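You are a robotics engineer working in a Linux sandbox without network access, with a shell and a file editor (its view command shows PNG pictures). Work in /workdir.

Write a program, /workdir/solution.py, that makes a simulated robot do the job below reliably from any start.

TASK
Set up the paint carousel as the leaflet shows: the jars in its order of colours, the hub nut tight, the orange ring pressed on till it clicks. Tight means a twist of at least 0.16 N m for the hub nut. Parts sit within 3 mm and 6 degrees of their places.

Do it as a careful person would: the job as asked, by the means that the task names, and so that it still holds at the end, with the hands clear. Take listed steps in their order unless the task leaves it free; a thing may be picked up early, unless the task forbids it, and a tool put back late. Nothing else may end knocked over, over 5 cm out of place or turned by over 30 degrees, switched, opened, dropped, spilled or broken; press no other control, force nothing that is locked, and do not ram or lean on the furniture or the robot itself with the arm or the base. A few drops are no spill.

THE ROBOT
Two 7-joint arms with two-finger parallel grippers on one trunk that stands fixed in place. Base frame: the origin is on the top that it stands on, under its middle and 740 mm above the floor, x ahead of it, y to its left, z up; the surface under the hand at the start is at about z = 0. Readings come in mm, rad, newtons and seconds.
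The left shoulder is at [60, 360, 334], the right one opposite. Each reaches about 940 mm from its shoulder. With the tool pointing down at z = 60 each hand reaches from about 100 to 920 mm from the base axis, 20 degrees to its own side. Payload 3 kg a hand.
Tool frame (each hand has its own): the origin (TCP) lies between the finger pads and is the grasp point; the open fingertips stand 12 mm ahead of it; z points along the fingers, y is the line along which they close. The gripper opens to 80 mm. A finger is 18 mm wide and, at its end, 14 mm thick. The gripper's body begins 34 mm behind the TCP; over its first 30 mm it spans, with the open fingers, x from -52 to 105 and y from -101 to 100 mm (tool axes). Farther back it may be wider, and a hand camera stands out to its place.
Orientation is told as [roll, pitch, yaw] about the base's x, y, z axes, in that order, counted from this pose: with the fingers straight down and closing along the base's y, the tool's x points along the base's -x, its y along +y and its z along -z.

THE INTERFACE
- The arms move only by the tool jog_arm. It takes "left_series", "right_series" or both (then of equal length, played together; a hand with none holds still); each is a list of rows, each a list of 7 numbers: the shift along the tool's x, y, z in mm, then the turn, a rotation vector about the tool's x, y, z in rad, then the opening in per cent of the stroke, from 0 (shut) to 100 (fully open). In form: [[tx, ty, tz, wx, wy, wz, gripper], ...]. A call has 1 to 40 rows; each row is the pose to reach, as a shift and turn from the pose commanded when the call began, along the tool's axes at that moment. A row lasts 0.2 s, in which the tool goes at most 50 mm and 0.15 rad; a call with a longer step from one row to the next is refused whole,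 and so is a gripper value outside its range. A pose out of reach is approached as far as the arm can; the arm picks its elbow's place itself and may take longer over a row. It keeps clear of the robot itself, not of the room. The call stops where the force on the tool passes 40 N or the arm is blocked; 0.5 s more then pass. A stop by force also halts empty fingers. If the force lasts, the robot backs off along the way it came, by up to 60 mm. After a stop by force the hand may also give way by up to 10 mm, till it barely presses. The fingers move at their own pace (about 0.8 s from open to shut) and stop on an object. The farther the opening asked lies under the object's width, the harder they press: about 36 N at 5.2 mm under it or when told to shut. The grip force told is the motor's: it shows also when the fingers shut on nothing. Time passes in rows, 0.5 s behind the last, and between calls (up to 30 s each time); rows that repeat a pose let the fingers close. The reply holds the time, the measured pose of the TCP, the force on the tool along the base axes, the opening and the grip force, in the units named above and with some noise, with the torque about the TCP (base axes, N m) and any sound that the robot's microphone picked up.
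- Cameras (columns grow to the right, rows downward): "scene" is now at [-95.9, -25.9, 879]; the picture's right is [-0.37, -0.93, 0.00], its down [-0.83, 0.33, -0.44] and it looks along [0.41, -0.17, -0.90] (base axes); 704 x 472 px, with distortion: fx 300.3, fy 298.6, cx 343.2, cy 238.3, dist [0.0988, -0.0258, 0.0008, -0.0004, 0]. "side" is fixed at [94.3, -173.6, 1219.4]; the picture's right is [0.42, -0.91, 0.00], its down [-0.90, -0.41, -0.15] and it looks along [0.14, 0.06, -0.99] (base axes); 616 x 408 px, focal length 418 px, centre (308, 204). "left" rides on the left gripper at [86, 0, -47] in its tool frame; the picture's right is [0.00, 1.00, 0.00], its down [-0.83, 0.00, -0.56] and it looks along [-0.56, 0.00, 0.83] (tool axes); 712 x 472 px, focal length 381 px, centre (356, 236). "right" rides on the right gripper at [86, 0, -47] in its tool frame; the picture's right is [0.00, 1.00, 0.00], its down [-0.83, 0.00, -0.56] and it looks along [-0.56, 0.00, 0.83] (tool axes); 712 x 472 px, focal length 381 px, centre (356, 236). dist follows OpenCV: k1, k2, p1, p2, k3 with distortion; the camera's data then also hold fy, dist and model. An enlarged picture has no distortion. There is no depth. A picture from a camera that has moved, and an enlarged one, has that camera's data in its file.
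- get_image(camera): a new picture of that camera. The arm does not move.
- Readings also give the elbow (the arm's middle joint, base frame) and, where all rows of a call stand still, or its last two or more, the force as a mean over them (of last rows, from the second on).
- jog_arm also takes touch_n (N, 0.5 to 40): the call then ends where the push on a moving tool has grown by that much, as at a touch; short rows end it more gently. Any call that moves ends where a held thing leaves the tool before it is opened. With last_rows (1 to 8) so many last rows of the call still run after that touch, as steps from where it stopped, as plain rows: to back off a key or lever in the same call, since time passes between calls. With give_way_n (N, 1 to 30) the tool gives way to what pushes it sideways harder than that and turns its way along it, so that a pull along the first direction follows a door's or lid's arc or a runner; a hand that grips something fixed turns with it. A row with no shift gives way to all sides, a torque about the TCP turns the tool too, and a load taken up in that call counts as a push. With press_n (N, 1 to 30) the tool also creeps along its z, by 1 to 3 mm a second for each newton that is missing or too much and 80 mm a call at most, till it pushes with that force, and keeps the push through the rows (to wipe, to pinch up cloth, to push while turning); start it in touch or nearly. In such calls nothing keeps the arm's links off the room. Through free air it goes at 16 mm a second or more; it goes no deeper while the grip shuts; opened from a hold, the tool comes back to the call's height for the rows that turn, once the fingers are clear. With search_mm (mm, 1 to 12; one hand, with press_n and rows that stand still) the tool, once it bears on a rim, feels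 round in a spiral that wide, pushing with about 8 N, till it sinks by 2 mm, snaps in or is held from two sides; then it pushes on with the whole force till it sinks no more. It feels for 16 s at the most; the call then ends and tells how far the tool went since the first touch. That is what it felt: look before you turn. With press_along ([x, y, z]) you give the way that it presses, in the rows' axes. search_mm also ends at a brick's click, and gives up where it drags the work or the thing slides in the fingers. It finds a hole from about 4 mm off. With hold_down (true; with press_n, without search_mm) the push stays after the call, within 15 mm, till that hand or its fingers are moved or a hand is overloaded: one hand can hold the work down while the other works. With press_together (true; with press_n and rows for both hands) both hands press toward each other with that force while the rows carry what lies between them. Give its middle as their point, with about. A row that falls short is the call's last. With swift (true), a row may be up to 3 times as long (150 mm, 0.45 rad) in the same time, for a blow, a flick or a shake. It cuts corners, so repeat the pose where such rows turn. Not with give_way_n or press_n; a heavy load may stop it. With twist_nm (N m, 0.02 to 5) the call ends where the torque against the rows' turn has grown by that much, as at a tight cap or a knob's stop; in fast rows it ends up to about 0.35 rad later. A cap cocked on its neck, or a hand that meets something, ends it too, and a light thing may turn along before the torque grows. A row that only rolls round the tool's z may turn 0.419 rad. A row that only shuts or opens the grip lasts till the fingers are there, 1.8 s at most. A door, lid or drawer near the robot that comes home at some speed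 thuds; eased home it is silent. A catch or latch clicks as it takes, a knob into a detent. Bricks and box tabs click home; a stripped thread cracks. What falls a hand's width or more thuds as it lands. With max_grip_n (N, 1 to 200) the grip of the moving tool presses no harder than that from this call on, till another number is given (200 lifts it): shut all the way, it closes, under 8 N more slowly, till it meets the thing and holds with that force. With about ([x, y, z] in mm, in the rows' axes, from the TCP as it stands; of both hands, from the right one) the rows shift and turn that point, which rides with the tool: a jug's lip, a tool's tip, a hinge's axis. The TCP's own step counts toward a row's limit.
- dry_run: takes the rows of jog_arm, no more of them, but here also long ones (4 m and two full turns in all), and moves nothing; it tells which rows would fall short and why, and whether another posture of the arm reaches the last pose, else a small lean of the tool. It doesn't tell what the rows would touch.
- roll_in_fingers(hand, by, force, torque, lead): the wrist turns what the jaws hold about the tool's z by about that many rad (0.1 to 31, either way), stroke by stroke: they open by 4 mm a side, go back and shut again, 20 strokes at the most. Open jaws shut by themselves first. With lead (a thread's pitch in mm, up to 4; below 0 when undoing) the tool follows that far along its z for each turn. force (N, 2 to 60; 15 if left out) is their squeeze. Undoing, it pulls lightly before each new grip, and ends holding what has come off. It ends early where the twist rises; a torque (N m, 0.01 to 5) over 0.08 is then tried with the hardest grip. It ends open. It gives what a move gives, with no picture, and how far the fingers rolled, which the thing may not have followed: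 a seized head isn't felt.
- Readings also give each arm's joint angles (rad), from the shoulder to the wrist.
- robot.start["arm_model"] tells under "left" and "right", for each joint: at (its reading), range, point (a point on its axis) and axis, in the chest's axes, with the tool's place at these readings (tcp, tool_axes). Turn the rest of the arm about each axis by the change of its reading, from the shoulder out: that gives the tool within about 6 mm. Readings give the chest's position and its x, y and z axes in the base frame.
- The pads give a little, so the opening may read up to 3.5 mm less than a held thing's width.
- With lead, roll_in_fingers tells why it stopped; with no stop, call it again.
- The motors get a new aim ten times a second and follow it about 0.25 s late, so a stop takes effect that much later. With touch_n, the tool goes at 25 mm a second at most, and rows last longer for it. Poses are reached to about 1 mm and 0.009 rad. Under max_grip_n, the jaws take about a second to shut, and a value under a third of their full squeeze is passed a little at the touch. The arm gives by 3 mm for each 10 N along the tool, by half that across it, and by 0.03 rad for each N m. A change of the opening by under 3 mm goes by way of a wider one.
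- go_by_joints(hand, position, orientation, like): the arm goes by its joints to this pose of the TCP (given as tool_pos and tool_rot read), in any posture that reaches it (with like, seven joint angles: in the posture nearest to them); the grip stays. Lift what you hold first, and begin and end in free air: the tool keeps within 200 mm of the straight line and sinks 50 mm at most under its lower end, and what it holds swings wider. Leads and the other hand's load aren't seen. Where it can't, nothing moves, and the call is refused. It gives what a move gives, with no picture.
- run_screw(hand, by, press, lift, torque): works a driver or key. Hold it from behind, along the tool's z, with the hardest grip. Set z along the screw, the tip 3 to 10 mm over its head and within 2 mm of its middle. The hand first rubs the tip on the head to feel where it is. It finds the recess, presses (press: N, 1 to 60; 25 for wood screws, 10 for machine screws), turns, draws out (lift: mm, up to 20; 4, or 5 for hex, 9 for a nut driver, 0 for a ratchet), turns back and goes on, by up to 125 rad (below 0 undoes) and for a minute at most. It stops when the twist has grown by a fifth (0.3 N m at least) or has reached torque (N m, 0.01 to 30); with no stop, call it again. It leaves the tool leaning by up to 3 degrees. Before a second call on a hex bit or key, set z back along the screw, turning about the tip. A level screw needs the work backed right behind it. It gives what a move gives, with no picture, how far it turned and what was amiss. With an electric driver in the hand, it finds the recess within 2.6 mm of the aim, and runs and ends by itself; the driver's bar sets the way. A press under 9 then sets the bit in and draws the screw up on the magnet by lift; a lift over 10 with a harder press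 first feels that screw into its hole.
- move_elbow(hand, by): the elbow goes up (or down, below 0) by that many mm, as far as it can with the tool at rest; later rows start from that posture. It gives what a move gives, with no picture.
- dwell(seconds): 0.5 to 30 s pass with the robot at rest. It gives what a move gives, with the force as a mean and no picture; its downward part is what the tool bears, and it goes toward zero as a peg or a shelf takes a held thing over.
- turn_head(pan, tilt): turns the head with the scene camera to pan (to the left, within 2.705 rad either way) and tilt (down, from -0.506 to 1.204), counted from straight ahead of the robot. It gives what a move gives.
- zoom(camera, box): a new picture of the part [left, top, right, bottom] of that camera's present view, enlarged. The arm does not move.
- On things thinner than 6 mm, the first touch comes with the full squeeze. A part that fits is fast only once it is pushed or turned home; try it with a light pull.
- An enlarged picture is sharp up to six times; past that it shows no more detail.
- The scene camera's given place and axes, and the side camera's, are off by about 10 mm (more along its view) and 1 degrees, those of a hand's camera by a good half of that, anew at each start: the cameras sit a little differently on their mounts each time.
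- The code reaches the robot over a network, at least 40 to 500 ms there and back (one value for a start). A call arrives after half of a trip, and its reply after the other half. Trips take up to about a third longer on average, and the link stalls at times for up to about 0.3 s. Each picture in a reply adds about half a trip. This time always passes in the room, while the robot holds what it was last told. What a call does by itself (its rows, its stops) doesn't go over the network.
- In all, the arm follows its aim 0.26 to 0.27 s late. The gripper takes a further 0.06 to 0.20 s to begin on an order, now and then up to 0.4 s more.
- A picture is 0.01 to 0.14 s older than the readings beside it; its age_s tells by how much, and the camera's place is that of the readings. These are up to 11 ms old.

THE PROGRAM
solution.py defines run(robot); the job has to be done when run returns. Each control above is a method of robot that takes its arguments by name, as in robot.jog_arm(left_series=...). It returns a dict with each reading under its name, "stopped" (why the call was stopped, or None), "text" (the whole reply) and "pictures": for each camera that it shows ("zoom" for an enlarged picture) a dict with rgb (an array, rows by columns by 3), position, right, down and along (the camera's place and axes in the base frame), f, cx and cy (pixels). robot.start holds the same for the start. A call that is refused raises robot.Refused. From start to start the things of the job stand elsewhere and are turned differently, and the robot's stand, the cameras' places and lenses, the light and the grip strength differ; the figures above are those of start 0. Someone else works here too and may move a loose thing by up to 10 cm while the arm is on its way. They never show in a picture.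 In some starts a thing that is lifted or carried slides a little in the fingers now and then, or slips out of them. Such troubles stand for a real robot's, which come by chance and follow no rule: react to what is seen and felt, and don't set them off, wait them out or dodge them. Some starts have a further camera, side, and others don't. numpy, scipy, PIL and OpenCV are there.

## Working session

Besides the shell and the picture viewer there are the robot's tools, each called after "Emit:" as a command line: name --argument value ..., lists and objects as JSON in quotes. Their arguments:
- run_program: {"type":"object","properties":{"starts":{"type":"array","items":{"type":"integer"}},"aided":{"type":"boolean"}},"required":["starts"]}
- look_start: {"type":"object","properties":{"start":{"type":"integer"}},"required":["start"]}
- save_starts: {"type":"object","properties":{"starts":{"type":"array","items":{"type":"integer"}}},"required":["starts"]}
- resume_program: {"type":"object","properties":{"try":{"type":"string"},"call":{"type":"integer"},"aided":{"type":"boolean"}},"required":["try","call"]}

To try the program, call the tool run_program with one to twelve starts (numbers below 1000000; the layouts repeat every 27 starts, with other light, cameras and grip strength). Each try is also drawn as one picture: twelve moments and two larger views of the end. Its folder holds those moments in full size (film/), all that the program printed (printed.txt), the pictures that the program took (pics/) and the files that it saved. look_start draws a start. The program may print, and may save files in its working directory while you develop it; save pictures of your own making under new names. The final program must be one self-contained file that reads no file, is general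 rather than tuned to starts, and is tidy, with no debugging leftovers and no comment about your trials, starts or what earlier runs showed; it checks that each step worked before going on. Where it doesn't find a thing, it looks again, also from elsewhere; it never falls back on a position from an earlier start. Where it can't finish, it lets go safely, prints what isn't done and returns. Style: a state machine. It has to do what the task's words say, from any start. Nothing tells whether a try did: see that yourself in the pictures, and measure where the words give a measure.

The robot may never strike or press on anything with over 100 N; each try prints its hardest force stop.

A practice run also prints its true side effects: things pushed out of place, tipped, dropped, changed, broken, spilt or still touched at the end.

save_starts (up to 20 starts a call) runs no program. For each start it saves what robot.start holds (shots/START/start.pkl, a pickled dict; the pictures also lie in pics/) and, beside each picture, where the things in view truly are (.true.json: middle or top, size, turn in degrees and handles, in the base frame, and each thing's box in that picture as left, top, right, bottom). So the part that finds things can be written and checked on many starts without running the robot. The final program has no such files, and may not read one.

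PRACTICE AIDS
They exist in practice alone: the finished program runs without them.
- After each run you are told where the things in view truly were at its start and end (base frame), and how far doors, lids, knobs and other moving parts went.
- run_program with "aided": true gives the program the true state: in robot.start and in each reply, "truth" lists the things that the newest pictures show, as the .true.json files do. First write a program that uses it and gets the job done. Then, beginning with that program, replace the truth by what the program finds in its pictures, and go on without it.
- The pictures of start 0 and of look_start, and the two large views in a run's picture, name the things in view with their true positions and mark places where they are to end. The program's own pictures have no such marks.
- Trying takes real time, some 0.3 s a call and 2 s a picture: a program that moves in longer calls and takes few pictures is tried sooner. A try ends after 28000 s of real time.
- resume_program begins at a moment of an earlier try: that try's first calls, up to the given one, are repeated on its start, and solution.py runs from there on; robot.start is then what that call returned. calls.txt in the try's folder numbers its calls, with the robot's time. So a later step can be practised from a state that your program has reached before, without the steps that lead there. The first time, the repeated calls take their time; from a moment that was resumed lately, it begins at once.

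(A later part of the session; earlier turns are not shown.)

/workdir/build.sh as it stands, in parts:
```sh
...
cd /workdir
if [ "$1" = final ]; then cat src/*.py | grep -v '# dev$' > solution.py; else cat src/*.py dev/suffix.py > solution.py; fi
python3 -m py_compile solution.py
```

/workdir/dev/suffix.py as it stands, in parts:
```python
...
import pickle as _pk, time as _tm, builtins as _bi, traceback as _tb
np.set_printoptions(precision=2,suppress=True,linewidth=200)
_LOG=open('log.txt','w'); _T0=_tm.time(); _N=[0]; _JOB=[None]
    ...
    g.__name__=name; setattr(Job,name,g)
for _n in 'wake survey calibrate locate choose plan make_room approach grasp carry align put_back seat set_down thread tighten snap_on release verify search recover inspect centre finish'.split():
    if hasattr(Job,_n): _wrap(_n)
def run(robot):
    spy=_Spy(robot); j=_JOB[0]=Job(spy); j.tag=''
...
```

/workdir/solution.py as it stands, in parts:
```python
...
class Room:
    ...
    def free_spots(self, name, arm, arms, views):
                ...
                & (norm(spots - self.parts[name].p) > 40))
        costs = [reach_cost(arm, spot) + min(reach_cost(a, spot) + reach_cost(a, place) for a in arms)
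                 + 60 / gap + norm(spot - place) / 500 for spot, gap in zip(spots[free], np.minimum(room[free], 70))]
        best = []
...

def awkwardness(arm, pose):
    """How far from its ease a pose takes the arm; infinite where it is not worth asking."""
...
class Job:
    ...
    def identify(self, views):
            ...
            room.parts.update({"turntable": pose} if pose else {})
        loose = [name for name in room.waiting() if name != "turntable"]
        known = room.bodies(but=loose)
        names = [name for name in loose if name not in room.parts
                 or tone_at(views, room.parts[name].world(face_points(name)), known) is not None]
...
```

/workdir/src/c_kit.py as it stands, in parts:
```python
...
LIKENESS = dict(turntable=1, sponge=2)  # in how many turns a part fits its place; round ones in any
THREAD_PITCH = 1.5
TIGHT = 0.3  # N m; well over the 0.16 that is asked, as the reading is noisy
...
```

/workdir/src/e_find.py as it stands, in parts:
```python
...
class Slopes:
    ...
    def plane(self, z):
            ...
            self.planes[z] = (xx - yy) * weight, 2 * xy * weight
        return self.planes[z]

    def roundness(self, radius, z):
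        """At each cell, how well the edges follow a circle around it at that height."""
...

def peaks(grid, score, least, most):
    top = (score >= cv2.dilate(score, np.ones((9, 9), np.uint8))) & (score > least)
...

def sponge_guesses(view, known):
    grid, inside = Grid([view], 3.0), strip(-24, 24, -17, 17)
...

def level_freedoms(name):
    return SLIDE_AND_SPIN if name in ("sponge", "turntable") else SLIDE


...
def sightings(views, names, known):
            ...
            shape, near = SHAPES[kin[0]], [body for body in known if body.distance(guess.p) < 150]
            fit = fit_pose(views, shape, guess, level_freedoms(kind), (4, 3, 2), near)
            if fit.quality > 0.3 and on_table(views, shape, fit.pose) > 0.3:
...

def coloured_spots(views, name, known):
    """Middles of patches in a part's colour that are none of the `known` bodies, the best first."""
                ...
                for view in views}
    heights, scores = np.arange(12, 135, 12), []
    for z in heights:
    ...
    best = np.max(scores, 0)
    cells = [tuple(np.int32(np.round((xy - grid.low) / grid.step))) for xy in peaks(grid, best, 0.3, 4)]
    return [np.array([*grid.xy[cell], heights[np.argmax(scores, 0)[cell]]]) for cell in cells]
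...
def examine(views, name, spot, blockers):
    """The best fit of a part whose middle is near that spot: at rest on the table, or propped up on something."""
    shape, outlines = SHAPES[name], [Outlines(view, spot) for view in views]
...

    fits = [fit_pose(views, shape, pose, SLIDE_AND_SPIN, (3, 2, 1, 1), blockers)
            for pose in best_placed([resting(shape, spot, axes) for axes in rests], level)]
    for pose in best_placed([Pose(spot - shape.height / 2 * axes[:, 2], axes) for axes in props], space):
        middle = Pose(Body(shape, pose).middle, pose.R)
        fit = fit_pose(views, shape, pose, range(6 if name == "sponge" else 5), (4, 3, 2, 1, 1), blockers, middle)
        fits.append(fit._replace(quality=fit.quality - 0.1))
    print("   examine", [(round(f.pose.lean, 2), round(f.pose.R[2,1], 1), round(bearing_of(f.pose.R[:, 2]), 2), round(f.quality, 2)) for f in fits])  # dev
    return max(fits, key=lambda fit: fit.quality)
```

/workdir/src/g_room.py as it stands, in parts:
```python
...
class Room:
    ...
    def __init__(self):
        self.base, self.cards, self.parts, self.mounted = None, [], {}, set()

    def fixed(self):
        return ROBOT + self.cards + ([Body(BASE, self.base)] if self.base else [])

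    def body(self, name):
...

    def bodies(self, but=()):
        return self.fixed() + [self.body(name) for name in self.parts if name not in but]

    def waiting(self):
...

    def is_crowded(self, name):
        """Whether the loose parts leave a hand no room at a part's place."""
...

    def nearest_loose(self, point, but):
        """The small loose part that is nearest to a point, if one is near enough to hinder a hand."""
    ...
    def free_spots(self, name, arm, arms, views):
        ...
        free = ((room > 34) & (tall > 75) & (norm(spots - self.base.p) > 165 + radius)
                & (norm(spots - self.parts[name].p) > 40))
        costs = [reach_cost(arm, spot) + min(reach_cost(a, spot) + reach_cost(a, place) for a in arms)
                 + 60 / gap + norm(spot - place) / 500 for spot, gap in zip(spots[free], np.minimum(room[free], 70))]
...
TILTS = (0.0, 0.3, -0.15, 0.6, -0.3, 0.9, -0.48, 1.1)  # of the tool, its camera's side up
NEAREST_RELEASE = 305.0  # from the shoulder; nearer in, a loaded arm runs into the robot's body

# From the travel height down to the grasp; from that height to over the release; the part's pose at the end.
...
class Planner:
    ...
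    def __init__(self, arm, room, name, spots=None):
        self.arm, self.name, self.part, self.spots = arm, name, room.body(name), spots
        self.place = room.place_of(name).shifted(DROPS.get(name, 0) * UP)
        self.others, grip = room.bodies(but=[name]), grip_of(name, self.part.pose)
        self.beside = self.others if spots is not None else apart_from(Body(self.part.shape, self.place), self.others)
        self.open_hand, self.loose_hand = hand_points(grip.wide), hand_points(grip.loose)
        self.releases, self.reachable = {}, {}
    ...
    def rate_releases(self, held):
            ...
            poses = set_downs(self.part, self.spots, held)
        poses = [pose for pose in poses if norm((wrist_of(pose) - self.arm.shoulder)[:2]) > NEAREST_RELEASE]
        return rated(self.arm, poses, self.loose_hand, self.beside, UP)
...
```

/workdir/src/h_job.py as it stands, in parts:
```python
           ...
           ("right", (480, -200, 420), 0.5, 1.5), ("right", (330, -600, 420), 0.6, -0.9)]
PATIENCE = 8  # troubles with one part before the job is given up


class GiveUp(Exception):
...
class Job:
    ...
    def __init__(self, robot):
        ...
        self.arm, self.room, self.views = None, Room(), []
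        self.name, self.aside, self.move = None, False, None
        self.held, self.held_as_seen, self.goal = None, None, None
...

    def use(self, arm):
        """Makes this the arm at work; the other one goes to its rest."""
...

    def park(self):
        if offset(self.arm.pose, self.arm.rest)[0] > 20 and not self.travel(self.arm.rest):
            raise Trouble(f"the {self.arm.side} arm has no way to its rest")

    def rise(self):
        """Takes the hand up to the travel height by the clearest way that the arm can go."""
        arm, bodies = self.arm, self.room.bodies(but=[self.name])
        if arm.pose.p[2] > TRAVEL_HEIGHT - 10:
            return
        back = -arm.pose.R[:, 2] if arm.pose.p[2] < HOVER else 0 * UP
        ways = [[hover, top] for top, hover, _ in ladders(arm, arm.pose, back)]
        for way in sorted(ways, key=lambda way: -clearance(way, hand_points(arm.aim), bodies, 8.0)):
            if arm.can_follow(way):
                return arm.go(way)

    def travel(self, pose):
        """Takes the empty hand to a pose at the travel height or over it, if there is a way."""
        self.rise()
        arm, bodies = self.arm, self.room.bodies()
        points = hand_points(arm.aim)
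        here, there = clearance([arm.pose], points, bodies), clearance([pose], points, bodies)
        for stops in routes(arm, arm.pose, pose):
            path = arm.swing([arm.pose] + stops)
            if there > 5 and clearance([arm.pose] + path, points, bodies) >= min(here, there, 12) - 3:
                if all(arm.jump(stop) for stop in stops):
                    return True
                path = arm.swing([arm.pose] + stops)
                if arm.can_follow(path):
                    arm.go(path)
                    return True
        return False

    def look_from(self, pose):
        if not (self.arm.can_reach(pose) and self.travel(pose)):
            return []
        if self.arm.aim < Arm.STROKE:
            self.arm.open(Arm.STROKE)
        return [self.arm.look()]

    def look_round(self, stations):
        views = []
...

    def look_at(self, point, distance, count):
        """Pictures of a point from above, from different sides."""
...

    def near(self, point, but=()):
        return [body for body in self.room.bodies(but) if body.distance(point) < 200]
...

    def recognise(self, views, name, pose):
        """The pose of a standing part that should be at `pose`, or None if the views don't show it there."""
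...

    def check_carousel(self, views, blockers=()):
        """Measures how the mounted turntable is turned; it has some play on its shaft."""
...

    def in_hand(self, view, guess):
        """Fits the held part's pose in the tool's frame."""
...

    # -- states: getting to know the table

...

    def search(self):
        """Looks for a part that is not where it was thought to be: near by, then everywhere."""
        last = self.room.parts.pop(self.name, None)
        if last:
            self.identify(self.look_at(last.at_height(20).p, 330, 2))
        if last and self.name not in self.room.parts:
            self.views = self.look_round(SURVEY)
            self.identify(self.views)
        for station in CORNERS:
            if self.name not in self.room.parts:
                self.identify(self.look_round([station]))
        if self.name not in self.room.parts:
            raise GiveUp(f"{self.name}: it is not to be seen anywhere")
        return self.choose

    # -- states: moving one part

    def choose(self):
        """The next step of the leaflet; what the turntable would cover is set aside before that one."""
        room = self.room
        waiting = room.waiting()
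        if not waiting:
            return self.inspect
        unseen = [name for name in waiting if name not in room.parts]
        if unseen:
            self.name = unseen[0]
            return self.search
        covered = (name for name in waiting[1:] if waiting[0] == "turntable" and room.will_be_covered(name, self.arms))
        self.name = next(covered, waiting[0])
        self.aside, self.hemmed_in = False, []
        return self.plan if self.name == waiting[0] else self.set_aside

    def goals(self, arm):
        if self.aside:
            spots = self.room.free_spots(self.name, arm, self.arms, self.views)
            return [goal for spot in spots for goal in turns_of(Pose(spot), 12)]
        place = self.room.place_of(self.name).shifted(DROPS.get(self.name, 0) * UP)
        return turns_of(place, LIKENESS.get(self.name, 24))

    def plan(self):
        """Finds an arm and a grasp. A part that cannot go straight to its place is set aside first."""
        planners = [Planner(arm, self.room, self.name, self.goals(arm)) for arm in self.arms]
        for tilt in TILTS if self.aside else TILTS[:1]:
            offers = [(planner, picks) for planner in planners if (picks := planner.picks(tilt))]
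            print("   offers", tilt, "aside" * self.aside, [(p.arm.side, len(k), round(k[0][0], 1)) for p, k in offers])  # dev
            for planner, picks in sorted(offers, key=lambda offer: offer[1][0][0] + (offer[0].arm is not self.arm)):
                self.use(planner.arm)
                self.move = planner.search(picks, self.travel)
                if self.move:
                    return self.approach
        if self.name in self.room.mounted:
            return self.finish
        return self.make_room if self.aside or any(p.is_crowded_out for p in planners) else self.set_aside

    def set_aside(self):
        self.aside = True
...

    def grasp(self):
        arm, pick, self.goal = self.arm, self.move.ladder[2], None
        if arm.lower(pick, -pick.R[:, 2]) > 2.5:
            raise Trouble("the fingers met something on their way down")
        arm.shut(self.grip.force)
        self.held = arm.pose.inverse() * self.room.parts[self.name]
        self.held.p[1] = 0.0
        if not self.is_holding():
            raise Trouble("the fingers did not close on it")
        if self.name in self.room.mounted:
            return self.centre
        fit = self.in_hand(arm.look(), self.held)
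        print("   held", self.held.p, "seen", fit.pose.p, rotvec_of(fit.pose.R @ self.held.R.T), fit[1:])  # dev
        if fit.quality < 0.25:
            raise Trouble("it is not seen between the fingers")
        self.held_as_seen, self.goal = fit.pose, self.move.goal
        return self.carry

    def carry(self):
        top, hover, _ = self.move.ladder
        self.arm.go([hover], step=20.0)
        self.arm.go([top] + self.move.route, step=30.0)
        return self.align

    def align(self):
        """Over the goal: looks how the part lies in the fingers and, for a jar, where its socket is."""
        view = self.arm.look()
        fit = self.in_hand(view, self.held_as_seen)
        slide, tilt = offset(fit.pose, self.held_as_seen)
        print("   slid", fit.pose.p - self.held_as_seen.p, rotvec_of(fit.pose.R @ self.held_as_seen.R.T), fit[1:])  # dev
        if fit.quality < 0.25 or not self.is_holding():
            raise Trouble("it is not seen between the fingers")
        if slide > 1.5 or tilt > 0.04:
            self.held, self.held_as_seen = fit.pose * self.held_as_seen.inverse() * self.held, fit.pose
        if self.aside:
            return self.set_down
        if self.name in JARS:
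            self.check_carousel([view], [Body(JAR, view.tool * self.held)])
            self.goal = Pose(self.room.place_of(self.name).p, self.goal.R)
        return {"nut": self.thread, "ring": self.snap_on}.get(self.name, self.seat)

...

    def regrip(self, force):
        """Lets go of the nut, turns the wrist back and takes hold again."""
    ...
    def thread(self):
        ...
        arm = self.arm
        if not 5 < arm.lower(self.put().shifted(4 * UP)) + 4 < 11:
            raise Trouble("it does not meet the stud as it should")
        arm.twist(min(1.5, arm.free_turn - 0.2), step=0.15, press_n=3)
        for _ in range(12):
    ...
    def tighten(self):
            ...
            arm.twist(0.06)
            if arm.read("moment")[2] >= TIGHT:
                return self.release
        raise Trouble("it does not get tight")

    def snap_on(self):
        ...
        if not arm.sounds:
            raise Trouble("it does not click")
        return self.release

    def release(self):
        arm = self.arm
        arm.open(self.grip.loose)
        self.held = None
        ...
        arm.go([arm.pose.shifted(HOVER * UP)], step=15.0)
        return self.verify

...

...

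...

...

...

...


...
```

```bash
cd /workdir && python3 - <<'E'
exec(open('dev/ed.py').read())
between('g_room','    def is_crowded(','    def nearest_loose','''    def release_of(self, name):
        """The part where the hand lets it go, and the bodies beside it there."""
        part = Body(SHAPES[name], self.place_of(name).shifted(DROPS.get(name, 0) * UP))
        return part.pose, apart_from(part, self.bodies(but=[name]))

    def is_crowded(self, name):
        """Whether a hand has no room at a part's place."""
        (pose, beside), hand = self.release_of(name), hand_points(GRIPS[kind_of(name)].loose)
        return all(clearance([put], hand, beside) <= 3 for put in grasps(name, pose, 0.0))

''')
sub('g_room','''        self.place = room.place_of(name).shifted(DROPS.get(name, 0) * UP)
        self.others, grip = room.bodies(but=[name]), grip_of(name, self.part.pose)
        self.beside = self.others if spots is not None else apart_from(Body(self.part.shape, self.place), self.others)
''','''        self.others, grip = room.bodies(but=[name]), grip_of(name, self.part.pose)
        self.place, self.beside = room.release_of(name) if spots is None else (None, self.others)
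''')
sub('g_room','''        self.base, self.cards, self.parts, self.mounted = None, [], {}, set()
''','''        self.base, self.cards, self.parts, self.mounted = None, [], {}, set()
        self.shunned = []  # spots on the table that proved not to be free
''')
sub('g_room','''                & (norm(spots - self.parts[name].p) > 40))
''','''                & np.all([norm(spots - spot) > 60 for spot in (self.parts[name].p, *self.shunned)], 0))
''')
sub('g_room','''    def bodies(self, but=()):
        return self.fixed() + [self.body(name) for name in self.parts if name not in but]
''','''    def things(self, but=()):
        """All that stands on the table."""
        base = [Body(BASE, self.base)] if self.base else []
        return base + self.cards + [self.body(name) for name in self.parts if name not in but]

    def bodies(self, but=()):
        return ROBOT + self.things(but)
''')
sub('g_room','''    def fixed(self):
        return ROBOT + self.cards + ([Body(BASE, self.base)] if self.base else [])
''','''    def fixed(self):
        return self.bodies(but=STEPS)
''')
sub('e_find','''def level_freedoms(name):
    return SLIDE_AND_SPIN if name in ("sponge", "turntable") else SLIDE
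''','''def level_freedoms(name, pose):
    return SLIDE_AND_SPIN if name in LIKENESS or np.sin(pose.lean) > UPRIGHT else SLIDE
''')
sub('e_find','level_freedoms(kind)','level_freedoms(kind, guess)')
between('e_find','def peaks(','def sponge_guesses','''def peaks(grid, score, least, most, apart=8.0):
    """The places of the highest scores."""
    top, best = (score >= cv2.dilate(score, np.ones((9, 9), np.uint8))) & (score > least), []
    for xy in grid.xy[top][np.argsort(-score[top])]:
        if len(best) < most and all(norm(xy - other) > apart for other in best):
            best.append(xy)
    return best


''')
sub('e_find','peaks(grid, best, 0.3, 4)','peaks(grid, best, 0.3, 4, 35.0)')
between('e_find','    fits = [fit_pose(views, shape, pose, SLIDE_AND_SPIN, (3, 2, 1, 1)','    print("   examine"','''    fits = [fit_pose(views, shape, pose, SLIDE_AND_SPIN, (3, 2, 1, 1), blockers)
            for pose in best_placed([resting(shape, spot, axes) for axes in rests], level)]
    if any(body.distance(spot) < shape.radius + 25 for body in blockers):
        for pose in best_placed([Pose(spot - shape.height / 2 * axes[:, 2], axes) for axes in props], space):
            middle = Pose(Body(shape, pose).middle, pose.R)
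            fit = fit_pose(views, shape, pose, range(6 if name == "sponge" else 5), (4, 3, 2, 1, 1), blockers, middle)
            fits.append(fit._replace(quality=fit.quality - 0.1))
''')

J='h_job'
sub(J,'PATIENCE = 8  # troubles with one part before the job is given up\n','PATIENCE = 8  # troubles with one part before the job is given up\nMOST_STEPS = 900\n')
between(J,'        self.name, self.aside, self.move = None, False, None','    def use(','''        self.name, self.grip, self.aside, self.move = None, None, False, None
        self.held, self.held_as_seen, self.goal = None, None, None
        self.fastened = set()  # parts that were felt to get tight or heard to click
        self.troubles, self.asides, self.hemmed_in, self.centrings = Counter(), Counter(), [], 0

    def run(self):
        state = self.wake
        for _ in range(MOST_STEPS):
            try:
                state = state()
            except Trouble as trouble:
                print(f"{self.name or 'setting out'}: {trouble}")
                self.troubles[self.name] += 1
                state = self.recover if self.troubles[self.name] <= PATIENCE else None
            except GiveUp as reason:
                print(reason)
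                state = None
            if not state:
                break
        self.finish()

    # -- moving about and looking

''')
between(J,'    def park(','    def look_round','''    def park(self):
        arm = self.arm
        if offset(arm.pose, arm.rest)[0] < 20 or self.travel(arm.rest):
            return
        for shift in (120 * UP, 120 * LEVEL[0], 120 * unit(arm.rest.p - arm.pose.p)):
            if self.travel(arm.pose.shifted(shift)) and self.travel(arm.rest):
                return
        raise Trouble(f"the {arm.side} arm has no way to its rest")

    def rise(self):
        """Takes the hand up to the travel height by the clearest way that the arm can go."""
        arm, bodies = self.arm, self.room.bodies(but=[self.name])
        if arm.pose.p[2] > TRAVEL_HEIGHT - 10:
            return
        back = -arm.pose.R[:, 2] if arm.pose.p[2] < HOVER else 0 * UP
        ways = [[hover, top] for top, hover, _ in ladders(arm, arm.pose, back)]
        for way in sorted(ways, key=lambda way: -clearance(way, hand_points(arm.aim), bodies, 8.0)):
            if arm.can_follow(way):
                return arm.go(way)

    def travel(self, pose):
        """Takes the empty hand to a pose at the travel height or over it, if there is a way.
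        The arm itself keeps clear of the robot."""
        self.rise()
        arm, things = self.arm, self.room.things()
        points = hand_points(arm.aim)
        here, there = clearance([arm.pose], points, things), clearance([pose], points, things)
        for stops in routes(arm, arm.pose, pose):
            path = arm.swing([arm.pose] + stops)
            if there > 5 and clearance([arm.pose] + path, points, things) >= min(here, there, 12) - 3:
                if all(arm.jump(stop) for stop in stops):
                    return True
                path = arm.swing([arm.pose] + stops)
                if arm.can_follow(path):
                    arm.go(path)
                    return True
        return False

    def look_from(self, pose):
        if not (self.arm.can_reach(pose) and self.travel(pose)):
            return []
        if self.arm.aim < Arm.STROKE:
            self.arm.open(Arm.STROKE)
        return [self.arm.look()]

''')
between(J,'    def look_at(','    def near(','''    def look_at(self, point, distance, count, pitch=0.35, span=None):
        """Pictures of a point from different sides; with `span`, enlarged ones."""
        poses, views = [camera_pose(point, distance, yaw, pitch) for yaw in np.arange(12) * np.pi / 6], []
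        for arm in sorted(self.arms, key=lambda arm: reach_cost(arm, point) + (arm is not self.arm)):
            for _, pose in rated(arm, poses, hand_points(Arm.STROKE), self.room.bodies()):
                if len(views) < count and all(offset(pose, view.tool)[1] > 1.3 for view in views):
                    self.use(arm)
                    views += [arm.enlarge(view, point, span) if span else view for view in self.look_from(pose)]
        return views

    def ever_wider_looks(self, point):
        if point is not None:
            yield self.look_at(point, 330, 2)
            self.views = self.look_round(SURVEY)
            yield self.views
        for station in CORNERS:
            yield self.look_round([station])

''')
between(J,'    def recognise(','    def check_carousel','''    def look_closely(self, spot):
        """The part's pose from enlarged pictures of that spot, whichever way up it is; or None."""
        views = self.look_at(spot, 255, 3, pitch=0.0, span=55)
        fit = views and examine(views, self.name, spot, self.near(spot, but=[self.name]))
        print("   closely", fit and (fit.pose.p, fit.pose.R[:, 2], fit.quality))  # dev
        return fit.pose if fit and fit.quality > 0.3 else None

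    def spots_of_part(self, views):
        """Where these views show something like the part, the likeliest first."""
        room, name = self.room, self.name
        if name in room.parts:
            yield room.body(name).middle
        loose = ROBOT + room.cards + [room.body(other) for other in room.parts if other not in (name, "turntable")]
        spots = coloured_spots(views, name, loose)
        fits = [examine(views, name, spot, self.near(spot, but=[name])) for spot in spots]
        print("   spots", spots, [round(fit.quality, 2) for fit in fits])  # dev
        for fit in sorted(fits, key=lambda fit: -fit.quality):
            if fit.quality > 0.35:
                yield Body(SHAPES[name], fit.pose).middle

    def recognise(self, views, name, pose):
        """The pose of a part that should be at `pose`, or None if the views don't show it there."""
        blockers = self.near(pose.p, but=[name])
        fit = fit_pose(views, SHAPES[name], pose, level_freedoms(name, pose), (6, 4, 2, 1.5), blockers)
        has_face = name != "turntable" and pose.lean < UPRIGHT
        tone = tone_at(views, fit.pose.world(face_points(name)), blockers) if has_face else None
        print("   recognise", name, fit.pose.p, fit.pose.p - pose.p, "%.3f q %.2f n %d" % (offset(fit.pose, pose)[1], *fit[1:]), tone, tone is not None and tone_gap(tone, name))  # dev
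        return fit.pose if fit.quality > 0.35 and (tone is None or tone_gap(tone, name) < 5) else None

    def is_in_place(self, views, name):
        place = self.room.place_of(name)
        seen = self.recognise(views, name, place)
        return bool(seen) and offset(seen, place)[0] < (3.5 if name in JARS else 2.8)

    def is_on_its_place(self):
        """Whether the part stands in its place or just over it, mounted or not."""
        pose, place = self.room.parts[self.name], self.room.place_of(self.name)
        return norm((pose.p - place.p)[:2]) < 5 and abs(pose.p[2] - place.p[2]) < 14 and pose.lean < 2 * UPRIGHT

''')
between(J,'    def in_hand(','    # -- states: getting to know','''    def slide_in_fingers(self, view):
        """How the part has moved in the tool's frame since it was last seen there; None if it has not."""
        shape, before = SHAPES[self.name], view.tool * self.held_as_seen
        freedoms = (0, 2, 4, 5) if self.name == "turntable" else (0, 2, 4)
        stayed = fit_pose([view], shape, before, (2,), (1,), about=view.tool)
        moved = max((fit_pose([view], shape, before.shifted(-drop * UP), freedoms, (5, 3, 2, 1, 1), about=view.tool)
                     for drop in (0, 7)), key=lambda fit: fit.quality)
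        print("   slid", view.tool.local(moved.pose.p) - self.held_as_seen.p, "%.3f q %.2f %.2f" % (offset(moved.pose, before)[1], stayed.quality, moved.quality))  # dev
        if max(stayed.quality, moved.quality) < 0.25 or not self.is_holding():
            raise Trouble("it is not seen between the fingers")
        if moved.quality > stayed.quality + 0.2:
            return view.tool.inverse() * moved.pose * self.held_as_seen.inverse()
        return None

    def is_holding(self):
        return self.held is not None and self.arm.aim == 0 and -4.5 < self.arm.opening - self.grip.width < 3

    def is_over_goal(self):
        return self.goal is not None and norm((self.arm.pose.p - self.put().p)[:2]) < 20

    def is_stuck(self):
        """Tries to draw the held part up from its goal."""
        return self.is_over_goal() and self.arm.follow([self.put().shifted(HOVER * UP)], touch_n=12)

    def put(self):
        return self.goal * self.held.inverse()

''')
between(J,'    def search(self):','    # -- states: moving one part','''    def search(self):
        """Looks for a part that is not where it was thought to be: near by, then everywhere."""
        room, name = self.room, self.name
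        last = room.body(name).middle if name in room.parts else None
        room.parts.pop(name, None)
        for views in filter(None, self.ever_wider_looks(last)):
            if name == room.waiting()[0] != "turntable" and self.is_in_place(views, name):
                room.parts[name] = room.place_of(name)
                return self.verify_anew
            self.identify(views)
            if name in room.parts and (last is None or name == "turntable"):
                return self.choose
            for spot in self.spots_of_part(views) if name != "turntable" else ():
                pose = self.look_closely(spot)
                if pose:
                    room.parts[name] = pose
                    return self.choose
            if name in room.parts:
                return self.choose
        raise GiveUp(f"{name}: it is not to be seen anywhere")

    def verify_anew(self):
        """The part seems to have got into its place; a closer look has to bear that out."""
        room, name = self.room, self.name
        middle = room.body(name).middle
        views = self.look_at(middle, 255, 2, pitch=0.0, span=55)
        if self.is_in_place(views, name) and (name in self.fastened or name not in FASTENERS):
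            room.mounted.add(name)
            return self.choose
        room.parts[name] = self.look_closely(middle) or room.parts[name]
        return self.choose

''')
between(J,'        self.aside, self.hemmed_in = False, []','    def set_aside','''        self.aside, self.hemmed_in = False, []
        is_ready = room.parts[self.name].lean < UPRIGHT or self.is_on_its_place()
        return self.plan if self.name == waiting[0] and is_ready else self.set_aside

    def planner(self, arm):
        spots = self.room.free_spots(self.name, arm, self.arms, self.views) if self.aside else None
        return Planner(arm, self.room, self.name, spots)

    def plan(self):
        """Finds an arm and a grasp. A part that cannot go straight to its place is set aside first."""
        self.grip = grip_of(self.name, self.room.parts[self.name])
        planners = [self.planner(arm) for arm in self.arms]
        for tilt in TILTS if self.aside else TILTS[:1]:
            offers = [(planner, picks) for planner in planners if (picks := planner.picks(tilt))]
            print("   offers", tilt, "aside" * self.aside, [(p.arm.side, len(k), round(k[0][0], 1)) for p, k in offers])  # dev
            for planner, picks in sorted(offers, key=lambda offer: offer[1][0][0] + (offer[0].arm is not self.arm)):
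                self.use(planner.arm)
                self.move = planner.search(picks, self.travel)
                if self.move:
                    return self.approach
        if self.name in self.room.mounted:
            raise GiveUp(f"{self.name}: no arm can turn it to the middle of its play")
        return self.make_room if self.aside or self.room.is_crowded(self.name) else self.set_aside

''')
between(J,'    def grasp(self):','    def regrip','''    def grasp(self):
        arm, pick, self.goal = self.arm, self.move.ladder[2], None
        if arm.lower(pick, -pick.R[:, 2]) > 2.5:
            raise Trouble("the fingers met something on their way down")
        arm.shut(self.grip.force)
        self.held = held_in(arm.pose, self.room.parts[self.name])
        if not self.is_holding():
            raise Trouble("the fingers did not close on it")
        if not self.aside and self.is_on_its_place():
            self.goal = Pose(self.move.goal.p, (arm.pose * self.held).R if self.name not in LIKENESS else self.move.goal.R)
            return self.centre if self.name in self.room.mounted else self.mounting()
        view = arm.look()
        fit = fit_pose([view], SHAPES[self.name], view.tool * self.held, (2,), (3, 2, 1), about=view.tool)
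        print("   held", self.held.p, "seen", view.tool.local(fit.pose.p), fit[1:])  # dev
        if fit.quality < 0.25:
            raise Trouble("it is not seen between the fingers")
        self.held_as_seen, self.goal = view.tool.inverse() * fit.pose, self.move.goal
        return self.carry

    def carry(self):
        top, hover, _ = self.move.ladder
        self.arm.go([hover], step=20.0)
        self.arm.go([top] + self.move.route, step=30.0)
        return self.align

    def align(self):
        """Over the goal: looks how the part lies in the fingers and, for a jar, where its socket is."""
        view = self.arm.look()
        slide = self.slide_in_fingers(view)
        if slide:
            self.held, self.held_as_seen = slide * self.held, slide * self.held_as_seen
        if self.aside:
            return self.set_down
        if self.name in JARS:
            self.check_carousel([view], [Body(JAR, view.tool * self.held)])
            self.goal = Pose(self.room.place_of(self.name).p, self.goal.R)
        return self.mounting()

    def mounting(self):
        return {"nut": self.thread, "ring": self.snap_on}.get(self.name, self.seat)

    def set_down(self):
        if self.arm.lower(self.put().shifted(-1.5 * UP)) > 8:
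            self.room.shunned.append(self.goal.at_height(0).p)
            raise Trouble("it met something on its way down to the table")
        return self.release

    def seat(self):
        """Lowers the part into its place; if it binds, pushes, and then feels round for the way in."""
        arm, put = self.arm, self.put()
        arm.lower(put)
        for force, options in ((8, {}), (10, {"search_mm": 5})):
            if arm.pose.p[2] - put.p[2] > 1.5 and self.name not in DROPS:
                arm.press(force, **options)
        print("   seat", arm.pose.p - put.p)  # dev
        if arm.pose.p[2] - put.p[2] > 3.5:
            raise Trouble("it does not go into its place")
        return self.release

''')
sub(J,'''        if not 5 < arm.lower(self.put().shifted(4 * UP)) + 4 < 11:
            raise Trouble("it does not meet the stud as it should")
''','''        if arm.lower(self.put().shifted(4 * UP)) > 6:
            arm.press(8, search_mm=3)
        if arm.pose.p[2] - self.put().p[2] > 11:
            raise Trouble("it does not meet the stud as it should")
''')
sub(J,'''            if arm.read("moment")[2] >= TIGHT:
''','''            if arm.read("moment")[2] >= TIGHT:
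                self.fastened.add("nut")
''')
sub(J,'''            raise Trouble("it does not click")
''','''            raise Trouble("it does not click")
        self.fastened.add("ring")
''')
between(J,'    def release(self):','    def inspect','''    def release(self):
        arm, room = self.arm, self.room
        was_upright = room.parts[self.name].lean < UPRIGHT
        arm.open(self.grip.loose)
        room.parts[self.name], self.held = self.goal if self.aside else room.place_of(self.name), None
        arm.go([arm.pose.shifted(HOVER * UP)], step=15.0)
        if self.aside:
            return self.verify_aside if was_upright else self.search
        return self.verify

    def verify_aside(self):
        seen = self.recognise([self.arm.look()], self.name, self.room.parts[self.name])
        if not seen:
            raise Trouble("it is not seen where it was set down")
        self.room.parts[self.name] = seen
        return self.choose

    def verify(self):
        room, name, views = self.room, self.name, [self.arm.look()]
        if name in (*JARS, "turntable"):
            self.check_carousel(views, [room.body(name)] if name in JARS else [])
        if name != "turntable":
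            room.parts[name] = room.place_of(name)
            if not self.is_in_place(views, name):
                raise Trouble("it is not seen in its place")
        if name in FASTENERS and name not in self.fastened:
            raise Trouble("it is in its place, but not fast")
        room.mounted.add(name)
        return self.choose

    # -- states: after a trouble, and at the end

    def recover(self):
        arm, room = self.arm, self.room
        if not room.parts:
            return self.survey
        if self.is_holding():
            if self.name in room.mounted or self.is_stuck():
                return self.release
            again = self.is_over_goal() and not self.aside and self.troubles[self.name] % 2
            return self.align if again and self.held_as_seen else self.put_back
        if self.held and self.name not in room.mounted:  # it fell somewhere on the last stretch
            way = (room.parts[self.name].p - arm.pose.p) * [1, 1, 0]
            room.parts[self.name] = Pose(arm.pose.at_height(0).p + way * min(0.5, 80 / (norm(way) + 1)))
        self.held = None
        arm.open(max(arm.aim, self.grip.wide) if self.grip else Arm.STROKE)
        return self.choose if self.name in room.mounted else self.search

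    def put_back(self):
        """Takes the part in the hand to a free spot, to be picked up anew."""
        self.rise()
        self.aside = True
        planner = self.planner(self.arm)
        found = planner.route_for([], self.held, planner.puts(self.arm.pose, self.held))
        if not found:
            raise Trouble("there is no way to set it down")
        route, self.goal = found
        self.arm.go(route, step=30.0)
        return self.set_down

''')
sub(J,'''            return self.plan
        return self.finish
''','''            return self.plan
        return None
''')
between(J,'    def finish(self):','def run(robot)','''    def finish(self):
        """Puts down what is still in the hand, takes the hands clear and tells how the job stands."""
        with contextlib.suppress(Trouble):
            if self.is_holding() and not self.is_stuck():
                self.put_back()
                self.set_down()
        with contextlib.suppress(Trouble):
            if self.is_holding():
                self.arm.follow([self.arm.pose.at_height(self.grip.height)], touch_n=4)
                self.arm.open(self.grip.loose)
        with contextlib.suppress(Trouble):
            self.park()
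        waiting = self.room.waiting()
        print("Not done: " + ", ".join(waiting) if waiting else "All parts are in their places.")


''')
sub('c_kit','THREAD_PITCH = 1.5','FASTENERS = ("nut", "ring")\nTHREAD_PITCH = 1.5')
s=open('dev/suffix.py').read().replace('release verify search','release verify verify_aside verify_anew search').replace("suppress=True,linewidth=200)","suppress=True,linewidth=200,legacy='1.25')")
open('dev/suffix.py','w').write(s)
E
./build.sh; cat /tmp/t8.py
```

```text
exec(open('/workdir/dev/lib.py').read())
D,TR=pickle.load(open('/tmp/tones.pkl','rb'))
class R: start={}
import builtins
pr=builtins.print; print=lambda *a:None
def fake(self,picks,travel):
    c,pick,puts=picks[0]; self.c=c; return (self,pick,puts[0][2])
Planner.search=fake
Job.use=lambda s,a:setattr(s,'arm',a)
for s in map(int,sys.argv[1:]):
    run=f'026_start{s}'; le,base=calibrated(run); P=pickle.load(open(f'runs/{run}/parts.pkl','rb')); V=[mkview(e,le) for e in load(run)[:4]]
    if s==38: P['teal']=(TR[s]['teal'][0],LEVEL)
    j=Job(R); j.views=V; room=j.room; room.base=base
    room.cards=[Body(Shape([Box((0,-w/2,0),(2,w/2,h))],bulk=[Box((0,-w/2,-60),(140,w/2,h))]),Pose(*c)) for c,(w,h,l) in zip(P.pop('cards'),CARDS)]
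    room.parts={n:Pose(*v) for n,v in P.items()}; t=time.time(); out=[]; st=j.choose
    try:
      while st!=j.inspect:
        st=st()
        if st==j.approach:
            p,pick,g=j.move; room.parts[j.name]=g
            if not j.aside: room.mounted.add(j.name)
            if j.aside or p.c>9: out.append('%s %s t%.1f c%.0f%s'%(j.name,p.arm.side[0],tool_angles(pick.R)[1],p.c,' ->%d,%d'%tuple(g.p[:2]) if j.aside else ''))
            st=j.choose
    except GiveUp as e: out.append(str(e))
    pr(s,'%.0fs'%(time.time()-t),' | '.join(out))
```

```bash
cd /workdir && python3 - <<'E'
exec(open('dev/ed.py').read())
J='h_job'
between(J,'    def search(self):','    # -- states: moving one part','''    def search(self):
        """Looks for a part that is not where it was thought to be: near by, then everywhere."""
        room, name = self.room, self.name
        last = room.body(name).middle if name in room.parts else None
        room.parts.pop(name, None)
        for views in filter(None, self.ever_wider_looks(last)):
            if name == room.waiting()[0] and self.has_got_into_place(views):
                room.parts[name] = room.place_of(name)
                if name in self.fastened or name not in FASTENERS:
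                    room.mounted.add(name)
                return self.choose
            self.identify(views)
            pose = next(filter(None, map(self.look_closely, self.spots_of_part(views))), room.parts.get(name))
            if pose:
                room.parts[name] = pose
                return self.choose
        raise GiveUp(f"{name}: it is not to be seen anywhere")

''')
between(J,'    def ever_wider_looks(','    def near(','''    def close_views(self, point):
        return self.look_at(point, 255, 3, pitch=0.0, span=SHAPES[self.name].radius + 36)

    def ever_wider_looks(self, point):
        if point is not None:
            yield self.look_at(point, 330, 2)
            yield self.look_round(SURVEY)
        for station in CORNERS:
            yield self.look_round([station])
        if point is None:
            yield self.look_round(SURVEY)

''')
between(J,'    def look_closely(','    def recognise(','''    def look_closely(self, spot):
        """The part's pose from enlarged pictures of that spot, whichever way up it is; or None."""
        views = self.close_views(spot)
        return examine(views, self.name, spot, self.near(spot, but=[self.name])) if views else None

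    def spots_of_part(self, views):
        """Where these views show something like the part, the likeliest first."""
        room, name = self.room, self.name
        if name == "turntable":
            return
        if name in room.parts:
            yield room.body(name).middle
        others = ROBOT + room.cards + [room.body(other) for other in room.parts if other not in (name, "turntable")]
        for spot in coloured_spots(views, name, others):
            print("   spot", spot)  # dev
            pose = examine(views, name, spot, self.near(spot, but=[name]))
            if pose:
                yield Body(SHAPES[name], pose).middle

''')
sub(J,'''    def is_on_its_place(self):''','''    def has_got_into_place(self, views):
        middle = Body(SHAPES[self.name], self.room.place_of(self.name)).middle
        return self.is_in_place(views, self.name) and self.is_in_place(self.close_views(middle), self.name)

    def is_on_its_place(self):''')
sub(J,'''            self.goal = Pose(self.move.goal.p, (arm.pose * self.held).R if self.name not in LIKENESS else self.move.goal.R)
''','''            self.goal, self.held_as_seen = Pose(self.move.goal.p, spun((arm.pose * self.held).yaw)), None
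''')
sub(J,'''        loose = [name for name in room.waiting() if name != "turntable"]
''','''        loose = [name for name in room.waiting()
                 if name != "turntable" and (name not in room.parts or room.parts[name].lean < UPRIGHT)]
''')
between('e_find','def coloured_spots(','    heights, scores','''def is_coloured_like(view, name):
    return np.clip(4 - tone_gap(view.tones, name, 0.4), 0, 1) * (1 - view.table)


def coloured_spots(views, name, known):
    """Middles of patches in a part's colour that are none of the `known` bodies, the best first."""
    grid, radius = Grid(views, 3.0), 0.7 * SHAPES[name].radius
    likeness = {view: is_coloured_like(view, name) * (1 - view.cover(known)) for view in views}
''')
sub('e_find','''    """The best fit of a part whose middle is near that spot: at rest on the table, or propped up on something."""''','''    """The pose of a part whose middle is near that spot, at rest on the table or propped up on
    something; None if it is not there."""''')
sub('e_find','''    return max(fits, key=lambda fit: fit.quality)
''','''    best = max(fits, key=lambda fit: fit.quality)
    covers = [view.cover([Body(shape, best.pose)]) for view in views]
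    share = max((is_coloured_like(view, name) * cover).sum() / (cover.sum() + 1) for view, cover in zip(views, covers))
    print("   best", Body(shape, best.pose).middle, best.pose.R[:, 2], "q %.2f share %.2f" % (best.quality, share))  # dev
    return best.pose if best.quality > 0.3 and share > 0.2 else None
''')
s=open('dev/suffix.py').read().replace(' verify_anew','')
open('dev/suffix.py','w').write(s)
open('dev/flip.py','w').write('''
# ---- experiment: topple parts, then let the job right them
import os as _os
_S=int(_os.getcwd().split('start')[-1])
_TODO={27:['blue','nut'],28:['white','ring'],29:['scrubber','cup','sponge'],31:['black','nut','bearing']}[_S]
_ST={'want':None,'queue':[(n,k) for n in _TODO for k in ((1,) if n in('scrubber','sponge','bearing') else (1,2))]}
_sd=set_downs
def set_downs(part,spots,held):
    if not _ST['want']: return _sd(part,spots,held)
    slant, hand = np.arctan2(-held.R[0, 2], -held.R[2, 2]), hand_points(Arm.STROKE)
    want=1.9 if part.shape is SHAPES['scrubber'] else _ST['want']*np.pi/2
    pitch=np.sign(slant+1e-6)*want-slant
    for gap, tip in itertools.product((0, 3), np.linspace(0, 0.5 if part.shape is SHAPES['scrubber'] else .22, 12)):
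        axes = tool_axes(0, pitch - np.sign(pitch) * tip, 0) @ held.R
        put = resting(part.shape, 0 * UP, axes).shifted(gap * UP) * held.inverse()
        if put.world(hand)[:, 2].min() > 2:
            return [pose * put for spot in spots for pose in turns_of(Pose(spot), 12)]
    return []
def _choose(self):
    print('CHOOSE',self.name,self.name and self.name in self.room.parts and round(self.room.parts[self.name].lean,2))
    q=_ST['queue']; self.hemmed_in=[]; self.asides.clear(); _ST['want']=None
    if self.name and self.room.parts[self.name].lean>UPRIGHT and not (q and q[0][0]==self.name):
        _ST['n']=_ST.get('n',0)+1
        if _ST['n']<=4: return self.set_aside
    if not q: return None
    _ST['n']=0
    self.name,_ST['want']=q.pop(0)
    return self.set_aside
Job.choose=_choose
Job.verify_aside=lambda self:self.search
Job.make_room=lambda self:self.choose
''')
E
./build.sh && cat dev/flip.py >> solution.py && python3 -m py_compile solution.py && cat > /tmp/t19.py <<'E'
exec(open('/workdir/dev/lib.py').read())
D,TR=pickle.load(open('/tmp/tones.pkl','rb'))
class R: start={}
s=27
run=f'026_start{s}'; le,base=calibrated(run); P=pickle.load(open(f'runs/{run}/parts.pkl','rb')); V=[mkview(e,le) for e in load(run)[:4]]
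j=Job(R); j.views=V; room=j.room; room.base=base
room.cards=[Body(Shape([Box((0,-w/2,0),(2,w/2,h))],bulk=[Box((0,-w/2,-60),(140,w/2,h))]),Pose(*c)) for c,(w,h,l) in zip(P.pop('cards'),CARDS)]
room.parts={n:Pose(*v) for n,v in P.items()}; j.aside=True
for n in ['blue','nut','ring','cup','scrubber','sponge','bearing']:
  keep=room.parts[n]; j.name=n
  for ax in ([turned([0,1.97,0])] if n=='scrubber' else [turned([0,np.pi/2,0]),turned([0,np.pi/2,0])@spun(np.pi/2)] if n=='sponge' else [turned([0,np.pi/2,0]),turned([0,np.pi,0])]):
    room.parts[n]=resting(SHAPES[n],np.array([400,480,0.]),spun(.4)@ax); t=time.time(); p=j.planner(j.arms[0]); out=[]
    for tilt in TILTS:
        k=p.picks(tilt)
        if k: c,pick,puts=k[0]; h=held_in(pick,room.parts[n]); g=puts[0][1]*h; out.append('t%.2f z%.0f->put %.2f z%.0f lean %.2f gap %.0f c%.0f'%(tilt,pick.p[2],tool_angles(puts[0][1].R)[1],puts[0][1].p[2],g.lean,Body(SHAPES[n],g).skin()[:,2].min(),c))
    print(n,'%.2f'%room.parts[n].lean,'%.1fs'%(time.time()-t),' | '.join(out))
  room.parts[n]=keep
E
python3 /tmp/t19.py; sed -i 's/return (self,pick,puts\[0\]\[2\])/return (self,pick,puts[0][1]*held_in(pick,self.part.pose))/' /tmp/t8.py; python3 /tmp/t8.py 27 28 29 30 31 32 33 34 35 36 37 38
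```

```text
blue 1.57 1.7s t-0.15 z18->put 1.22 z37 lean 0.20 gap 0 c9 | t-0.30 z18->put 1.19 z35 lean 0.08 gap 0 c9 | t0.90 z18->put -0.63 z35 lean 0.04 gap 0 c8 | t-0.48 z18->put 1.09 z34 lean 0.00 gap -0 c9
blue 3.14 3.2s t-0.30 z34->put 1.05 z27 lean 1.79 gap 3 c8 | t0.90 z34->put -0.53 z22 lean 1.71 gap 0 c8 | t-0.48 z34->put 0.97 z21 lean 1.69 gap 0 c8 | t1.10 z34->put -0.47 z18 lean 1.57 gap 0 c8
nut 1.57 1.0s t0.90 z17->put -0.51 z20 lean 0.16 gap -0 c8 | t-0.48 z17->put 0.95 z19 lean 0.14 gap 0 c9
nut 3.14 2.5s t0.90 z18->put -0.51 z19 lean 1.73 gap 0 c8 | t-0.48 z18->put 0.93 z19 lean 1.73 gap 0 c8
ring 1.57 1.1s t0.90 z30->put -0.51 z19 lean 0.16 gap -0 c8 | t-0.48 z30->put 0.93 z19 lean 0.16 gap 0 c8 | t1.10 z30->put -0.37 z17 lean 0.10 gap 0 c8
ring 3.14 3.8s t-0.15 z16->put 1.20 z36 lean 1.79 gap 3 c8 | t-0.30 z17->put 1.13 z32 lean 1.71 gap 0 c8 | t0.90 z17->put -0.61 z31 lean 1.63 gap 0 c8 | t-0.48 z17->put 1.09 z30 lean 1.57 gap 0 c8
cup 1.57 1.6s t0.00 z26->put 1.43 z49 lean 0.14 gap 0 c8 | t-0.15 z26->put 1.38 z47 lean 0.04 gap 0 c9 | t0.60 z26->put -0.77 z50 lean 0.20 gap 0 c8 | t-0.30 z26->put 1.27 z46 lean 0.00 gap -0 c9 | t0.90 z26->put -0.67 z46 lean 0.00 gap 0 c8 | t-0.48 z26->put 1.09 z46 lean 0.00 gap -0 c9
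cup 3.14 3.1s t-0.15 z46->put 1.20 z36 lean 1.79 gap -0 c8 | t-0.30 z46->put 1.13 z33 lean 1.71 gap 0 c8 | t0.90 z46->put -0.59 z30 lean 1.65 gap -0 c8 | t-0.48 z46->put 1.07 z28 lean 1.59 gap 0 c8 | t1.10 z46->put -0.47 z27 lean 1.57 gap 0 c8
scrubber 1.97 1.0s t-0.30 z17->put 1.45 z50 lean 0.22 gap 3 c10 | t-0.48 z17->put 1.37 z45 lean 0.12 gap 0 c10
sponge 1.57 1.4s t-0.30 z25->put 1.09 z29 lean 0.18 gap -0 c8 | t0.90 z25->put -0.57 z27 lean 0.10 gap -0 c8 | t-0.48 z25->put 1.05 z26 lean 0.04 gap -0 c9
sponge 1.57 1.4s t-0.30 z18->put 1.07 z28 lean 0.20 gap -0 c8 | t0.90 z18->put -0.57 z27 lean 0.10 gap -0 c8 | t-0.48 z18->put 1.05 z26 lean 0.04 gap -0 c9
bearing 1.57 1.0s t0.90 z24->put -0.45 z17 lean 0.22 gap -0 c8 | t-0.48 z24->put 0.87 z17 lean 0.22 gap 0 c8
bearing 3.14 2.9s t-0.30 z17->put 1.05 z27 lean 1.79 gap 0 c8 | t0.90 z17->put -0.55 z26 lean 1.69 gap 0 c8 | t-0.48 z17->put 1.03 z25 lean 1.63 gap 0 c8
27 29s bearing l t0.0 c10 | purple l t0.0 c3 ->520,340 | white l t0.0 c4 ->460,400 | sponge r t0.0 c3 ->580,-640 | red r t0.3 c14 ->400,160 | sponge r t0.0 c3 ->460,-460 | sponge r t0.0 c3 ->420,120 | sponge l t0.0 c9 | scrubber l t0.0 c10
28 29s bearing r t0.0 c10 | nut r t0.0 c3 ->400,-400 | blue r t0.0 c4 ->500,40 | black r t0.0 c4 ->520,-360 | white r t0.0 c10 | cup r t-0.1 c8 ->380,200 | scrubber l t0.0 c11
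29 23s bearing r t0.0 c12 | sponge r t0.0 c4 ->500,-320 | pink r t-0.3 c9 ->520,-220
30 36s bearing l t0.0 c11 | nut l t0.0 c4 ->460,280 | brown l t0.0 c3 ->420,380 | ring l t0.0 c3 ->540,400 | blue r t0.0 c9 | pink l t0.6 c11 ->260,80
31 25s bearing l t0.0 c9 | orange r t0.0 c4 ->580,-400 | red r t0.0 c9 | yellow r t0.3 c14 ->420,-220
32 30s nut l t0.0 c6 ->480,380 | yellow l t0.0 c4 ->560,320 | grey l t0.0 c4 ->400,460 | cup l t0.0 c3 ->580,440 | sponge r t0.0 c13 | scrubber l t0.0 c11
33 31s bearing l t0.0 c10 | nut l t0.0 c5 ->520,20 | orange l t0.0 c4 ->460,400 | sponge l t0.0 c11 ->580,420 | cup l t0.0 c3 ->380,200 | pink r t0.0 c11 | sponge l t0.0 c9
34 27s nut r t0.0 c5 ->500,-420 | orange r t0.0 c4 ->240,40 | sponge r t0.0 c4 ->580,-520 | yellow r t0.3 c13 ->460,-420
35 25s bearing l t0.0 c12 | nut l t0.0 c7 ->580,360 | red l t0.0 c4 ->500,220 | sponge l t0.0 c7 ->420,380 | orange r t0.0 c4 ->320,120 | yellow r t-0.1 c7 ->440,220 | purple r t0.0 c9 | sponge l t0.0 c9
36 26s blue r t0.0 c4 ->500,-360 | grey r t0.0 c3 ->560,-560 | red r t0.0 c9 | yellow r t0.0 c10 | scrubber l t0.0 c10
37 36s bearing l t0.0 c12 | nut l t0.0 c5 ->400,360 | orange l t0.0 c4 ->220,20 | yellow l t0.0 c5 ->560,400 | scrubber l t0.0 c3 ->400,260 | red r t-0.1 c18 ->500,100 | green l t0.0 c9 | pink l t-0.1 c14 ->520,20 | sponge l t0.0 c10
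38 32s nut r t0.0 c5 ->220,-60 | red r t0.0 c5 ->300,-80 | blue l t0.0 c4 ->440,500 | yellow r t0.0 c9 | teal r t-0.1 c11 ->500,-260 | brown l t0.0 c9 | black l t0.0 c9 | white l t0.0 c3 ->420,-120 | cup r t0.0 c4 ->340,-100
```

```bash
cd /workdir && python3 - <<'E'
exec(open('dev/ed.py').read())
sub('g_room','''def awkwardness(''','''def can_release(arm, wrist):
    """Near its own shoulder a loaded arm runs into the robot's body."""
    return norm((wrist - arm.shoulder)[:2]) > 305


def awkwardness(''')
sub('g_room','''NEAREST_RELEASE = 305.0  # from the shoulder; nearer in, a loaded arm runs into the robot's body
''','')
sub('g_room','if norm((wrist_of(pose) - self.arm.shoulder)[:2]) > NEAREST_RELEASE]','if can_release(self.arm, wrist_of(pose))]')
sub('g_room','''        costs = [reach_cost(arm, spot) + min(reach_cost(a, spot) + reach_cost(a, place) for a in arms)
''','''        able = [other for other in arms if can_release(other, place)]
        costs = [reach_cost(arm, spot) + min(reach_cost(a, spot) + reach_cost(a, place) for a in able)
''')
sub('h_job','''        self.grip = grip_of(self.name, self.room.parts[self.name])
        planners = [self.planner(arm) for arm in self.arms]
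        for tilt in TILTS if self.aside else TILTS[:1]:
''','''        pose, planners = self.room.parts[self.name], [self.planner(arm) for arm in self.arms]
        self.grip = grip_of(self.name, pose)
        for tilt in TILTS[::-1] if pose.lean > 1 else TILTS if self.aside else TILTS[:1]:
''')
E
./build.sh && cat dev/flip.py >> solution.py && python3 -m py_compile solution.py; python3 /tmp/t8.py 27 33 35
```

```text
27 20s bearing l t0.0 c10 | purple l t0.0 c3 ->520,340 | white l t0.0 c4 ->460,400 | sponge r t0.0 c3 ->460,-420 | red r t0.3 c14 ->400,160 | sponge l t0.0 c12 | scrubber l t0.0 c10
33 20s bearing l t0.0 c10 | nut l t0.0 c5 ->520,20 | orange l t0.0 c4 ->460,400 | sponge l t0.0 c11 ->580,420 | cup l t0.0 c3 ->380,200 | pink r t0.0 c11 | sponge l t0.0 c9
35 19s bearing l t0.0 c12 | nut l t0.0 c7 ->580,360 | red l t0.0 c4 ->500,220 | sponge l t0.0 c7 ->420,380 | orange r t0.0 c4 ->320,120 | yellow r t-0.1 c7 ->440,220 | purple r t0.0 c9 | sponge l t0.0 c9
```

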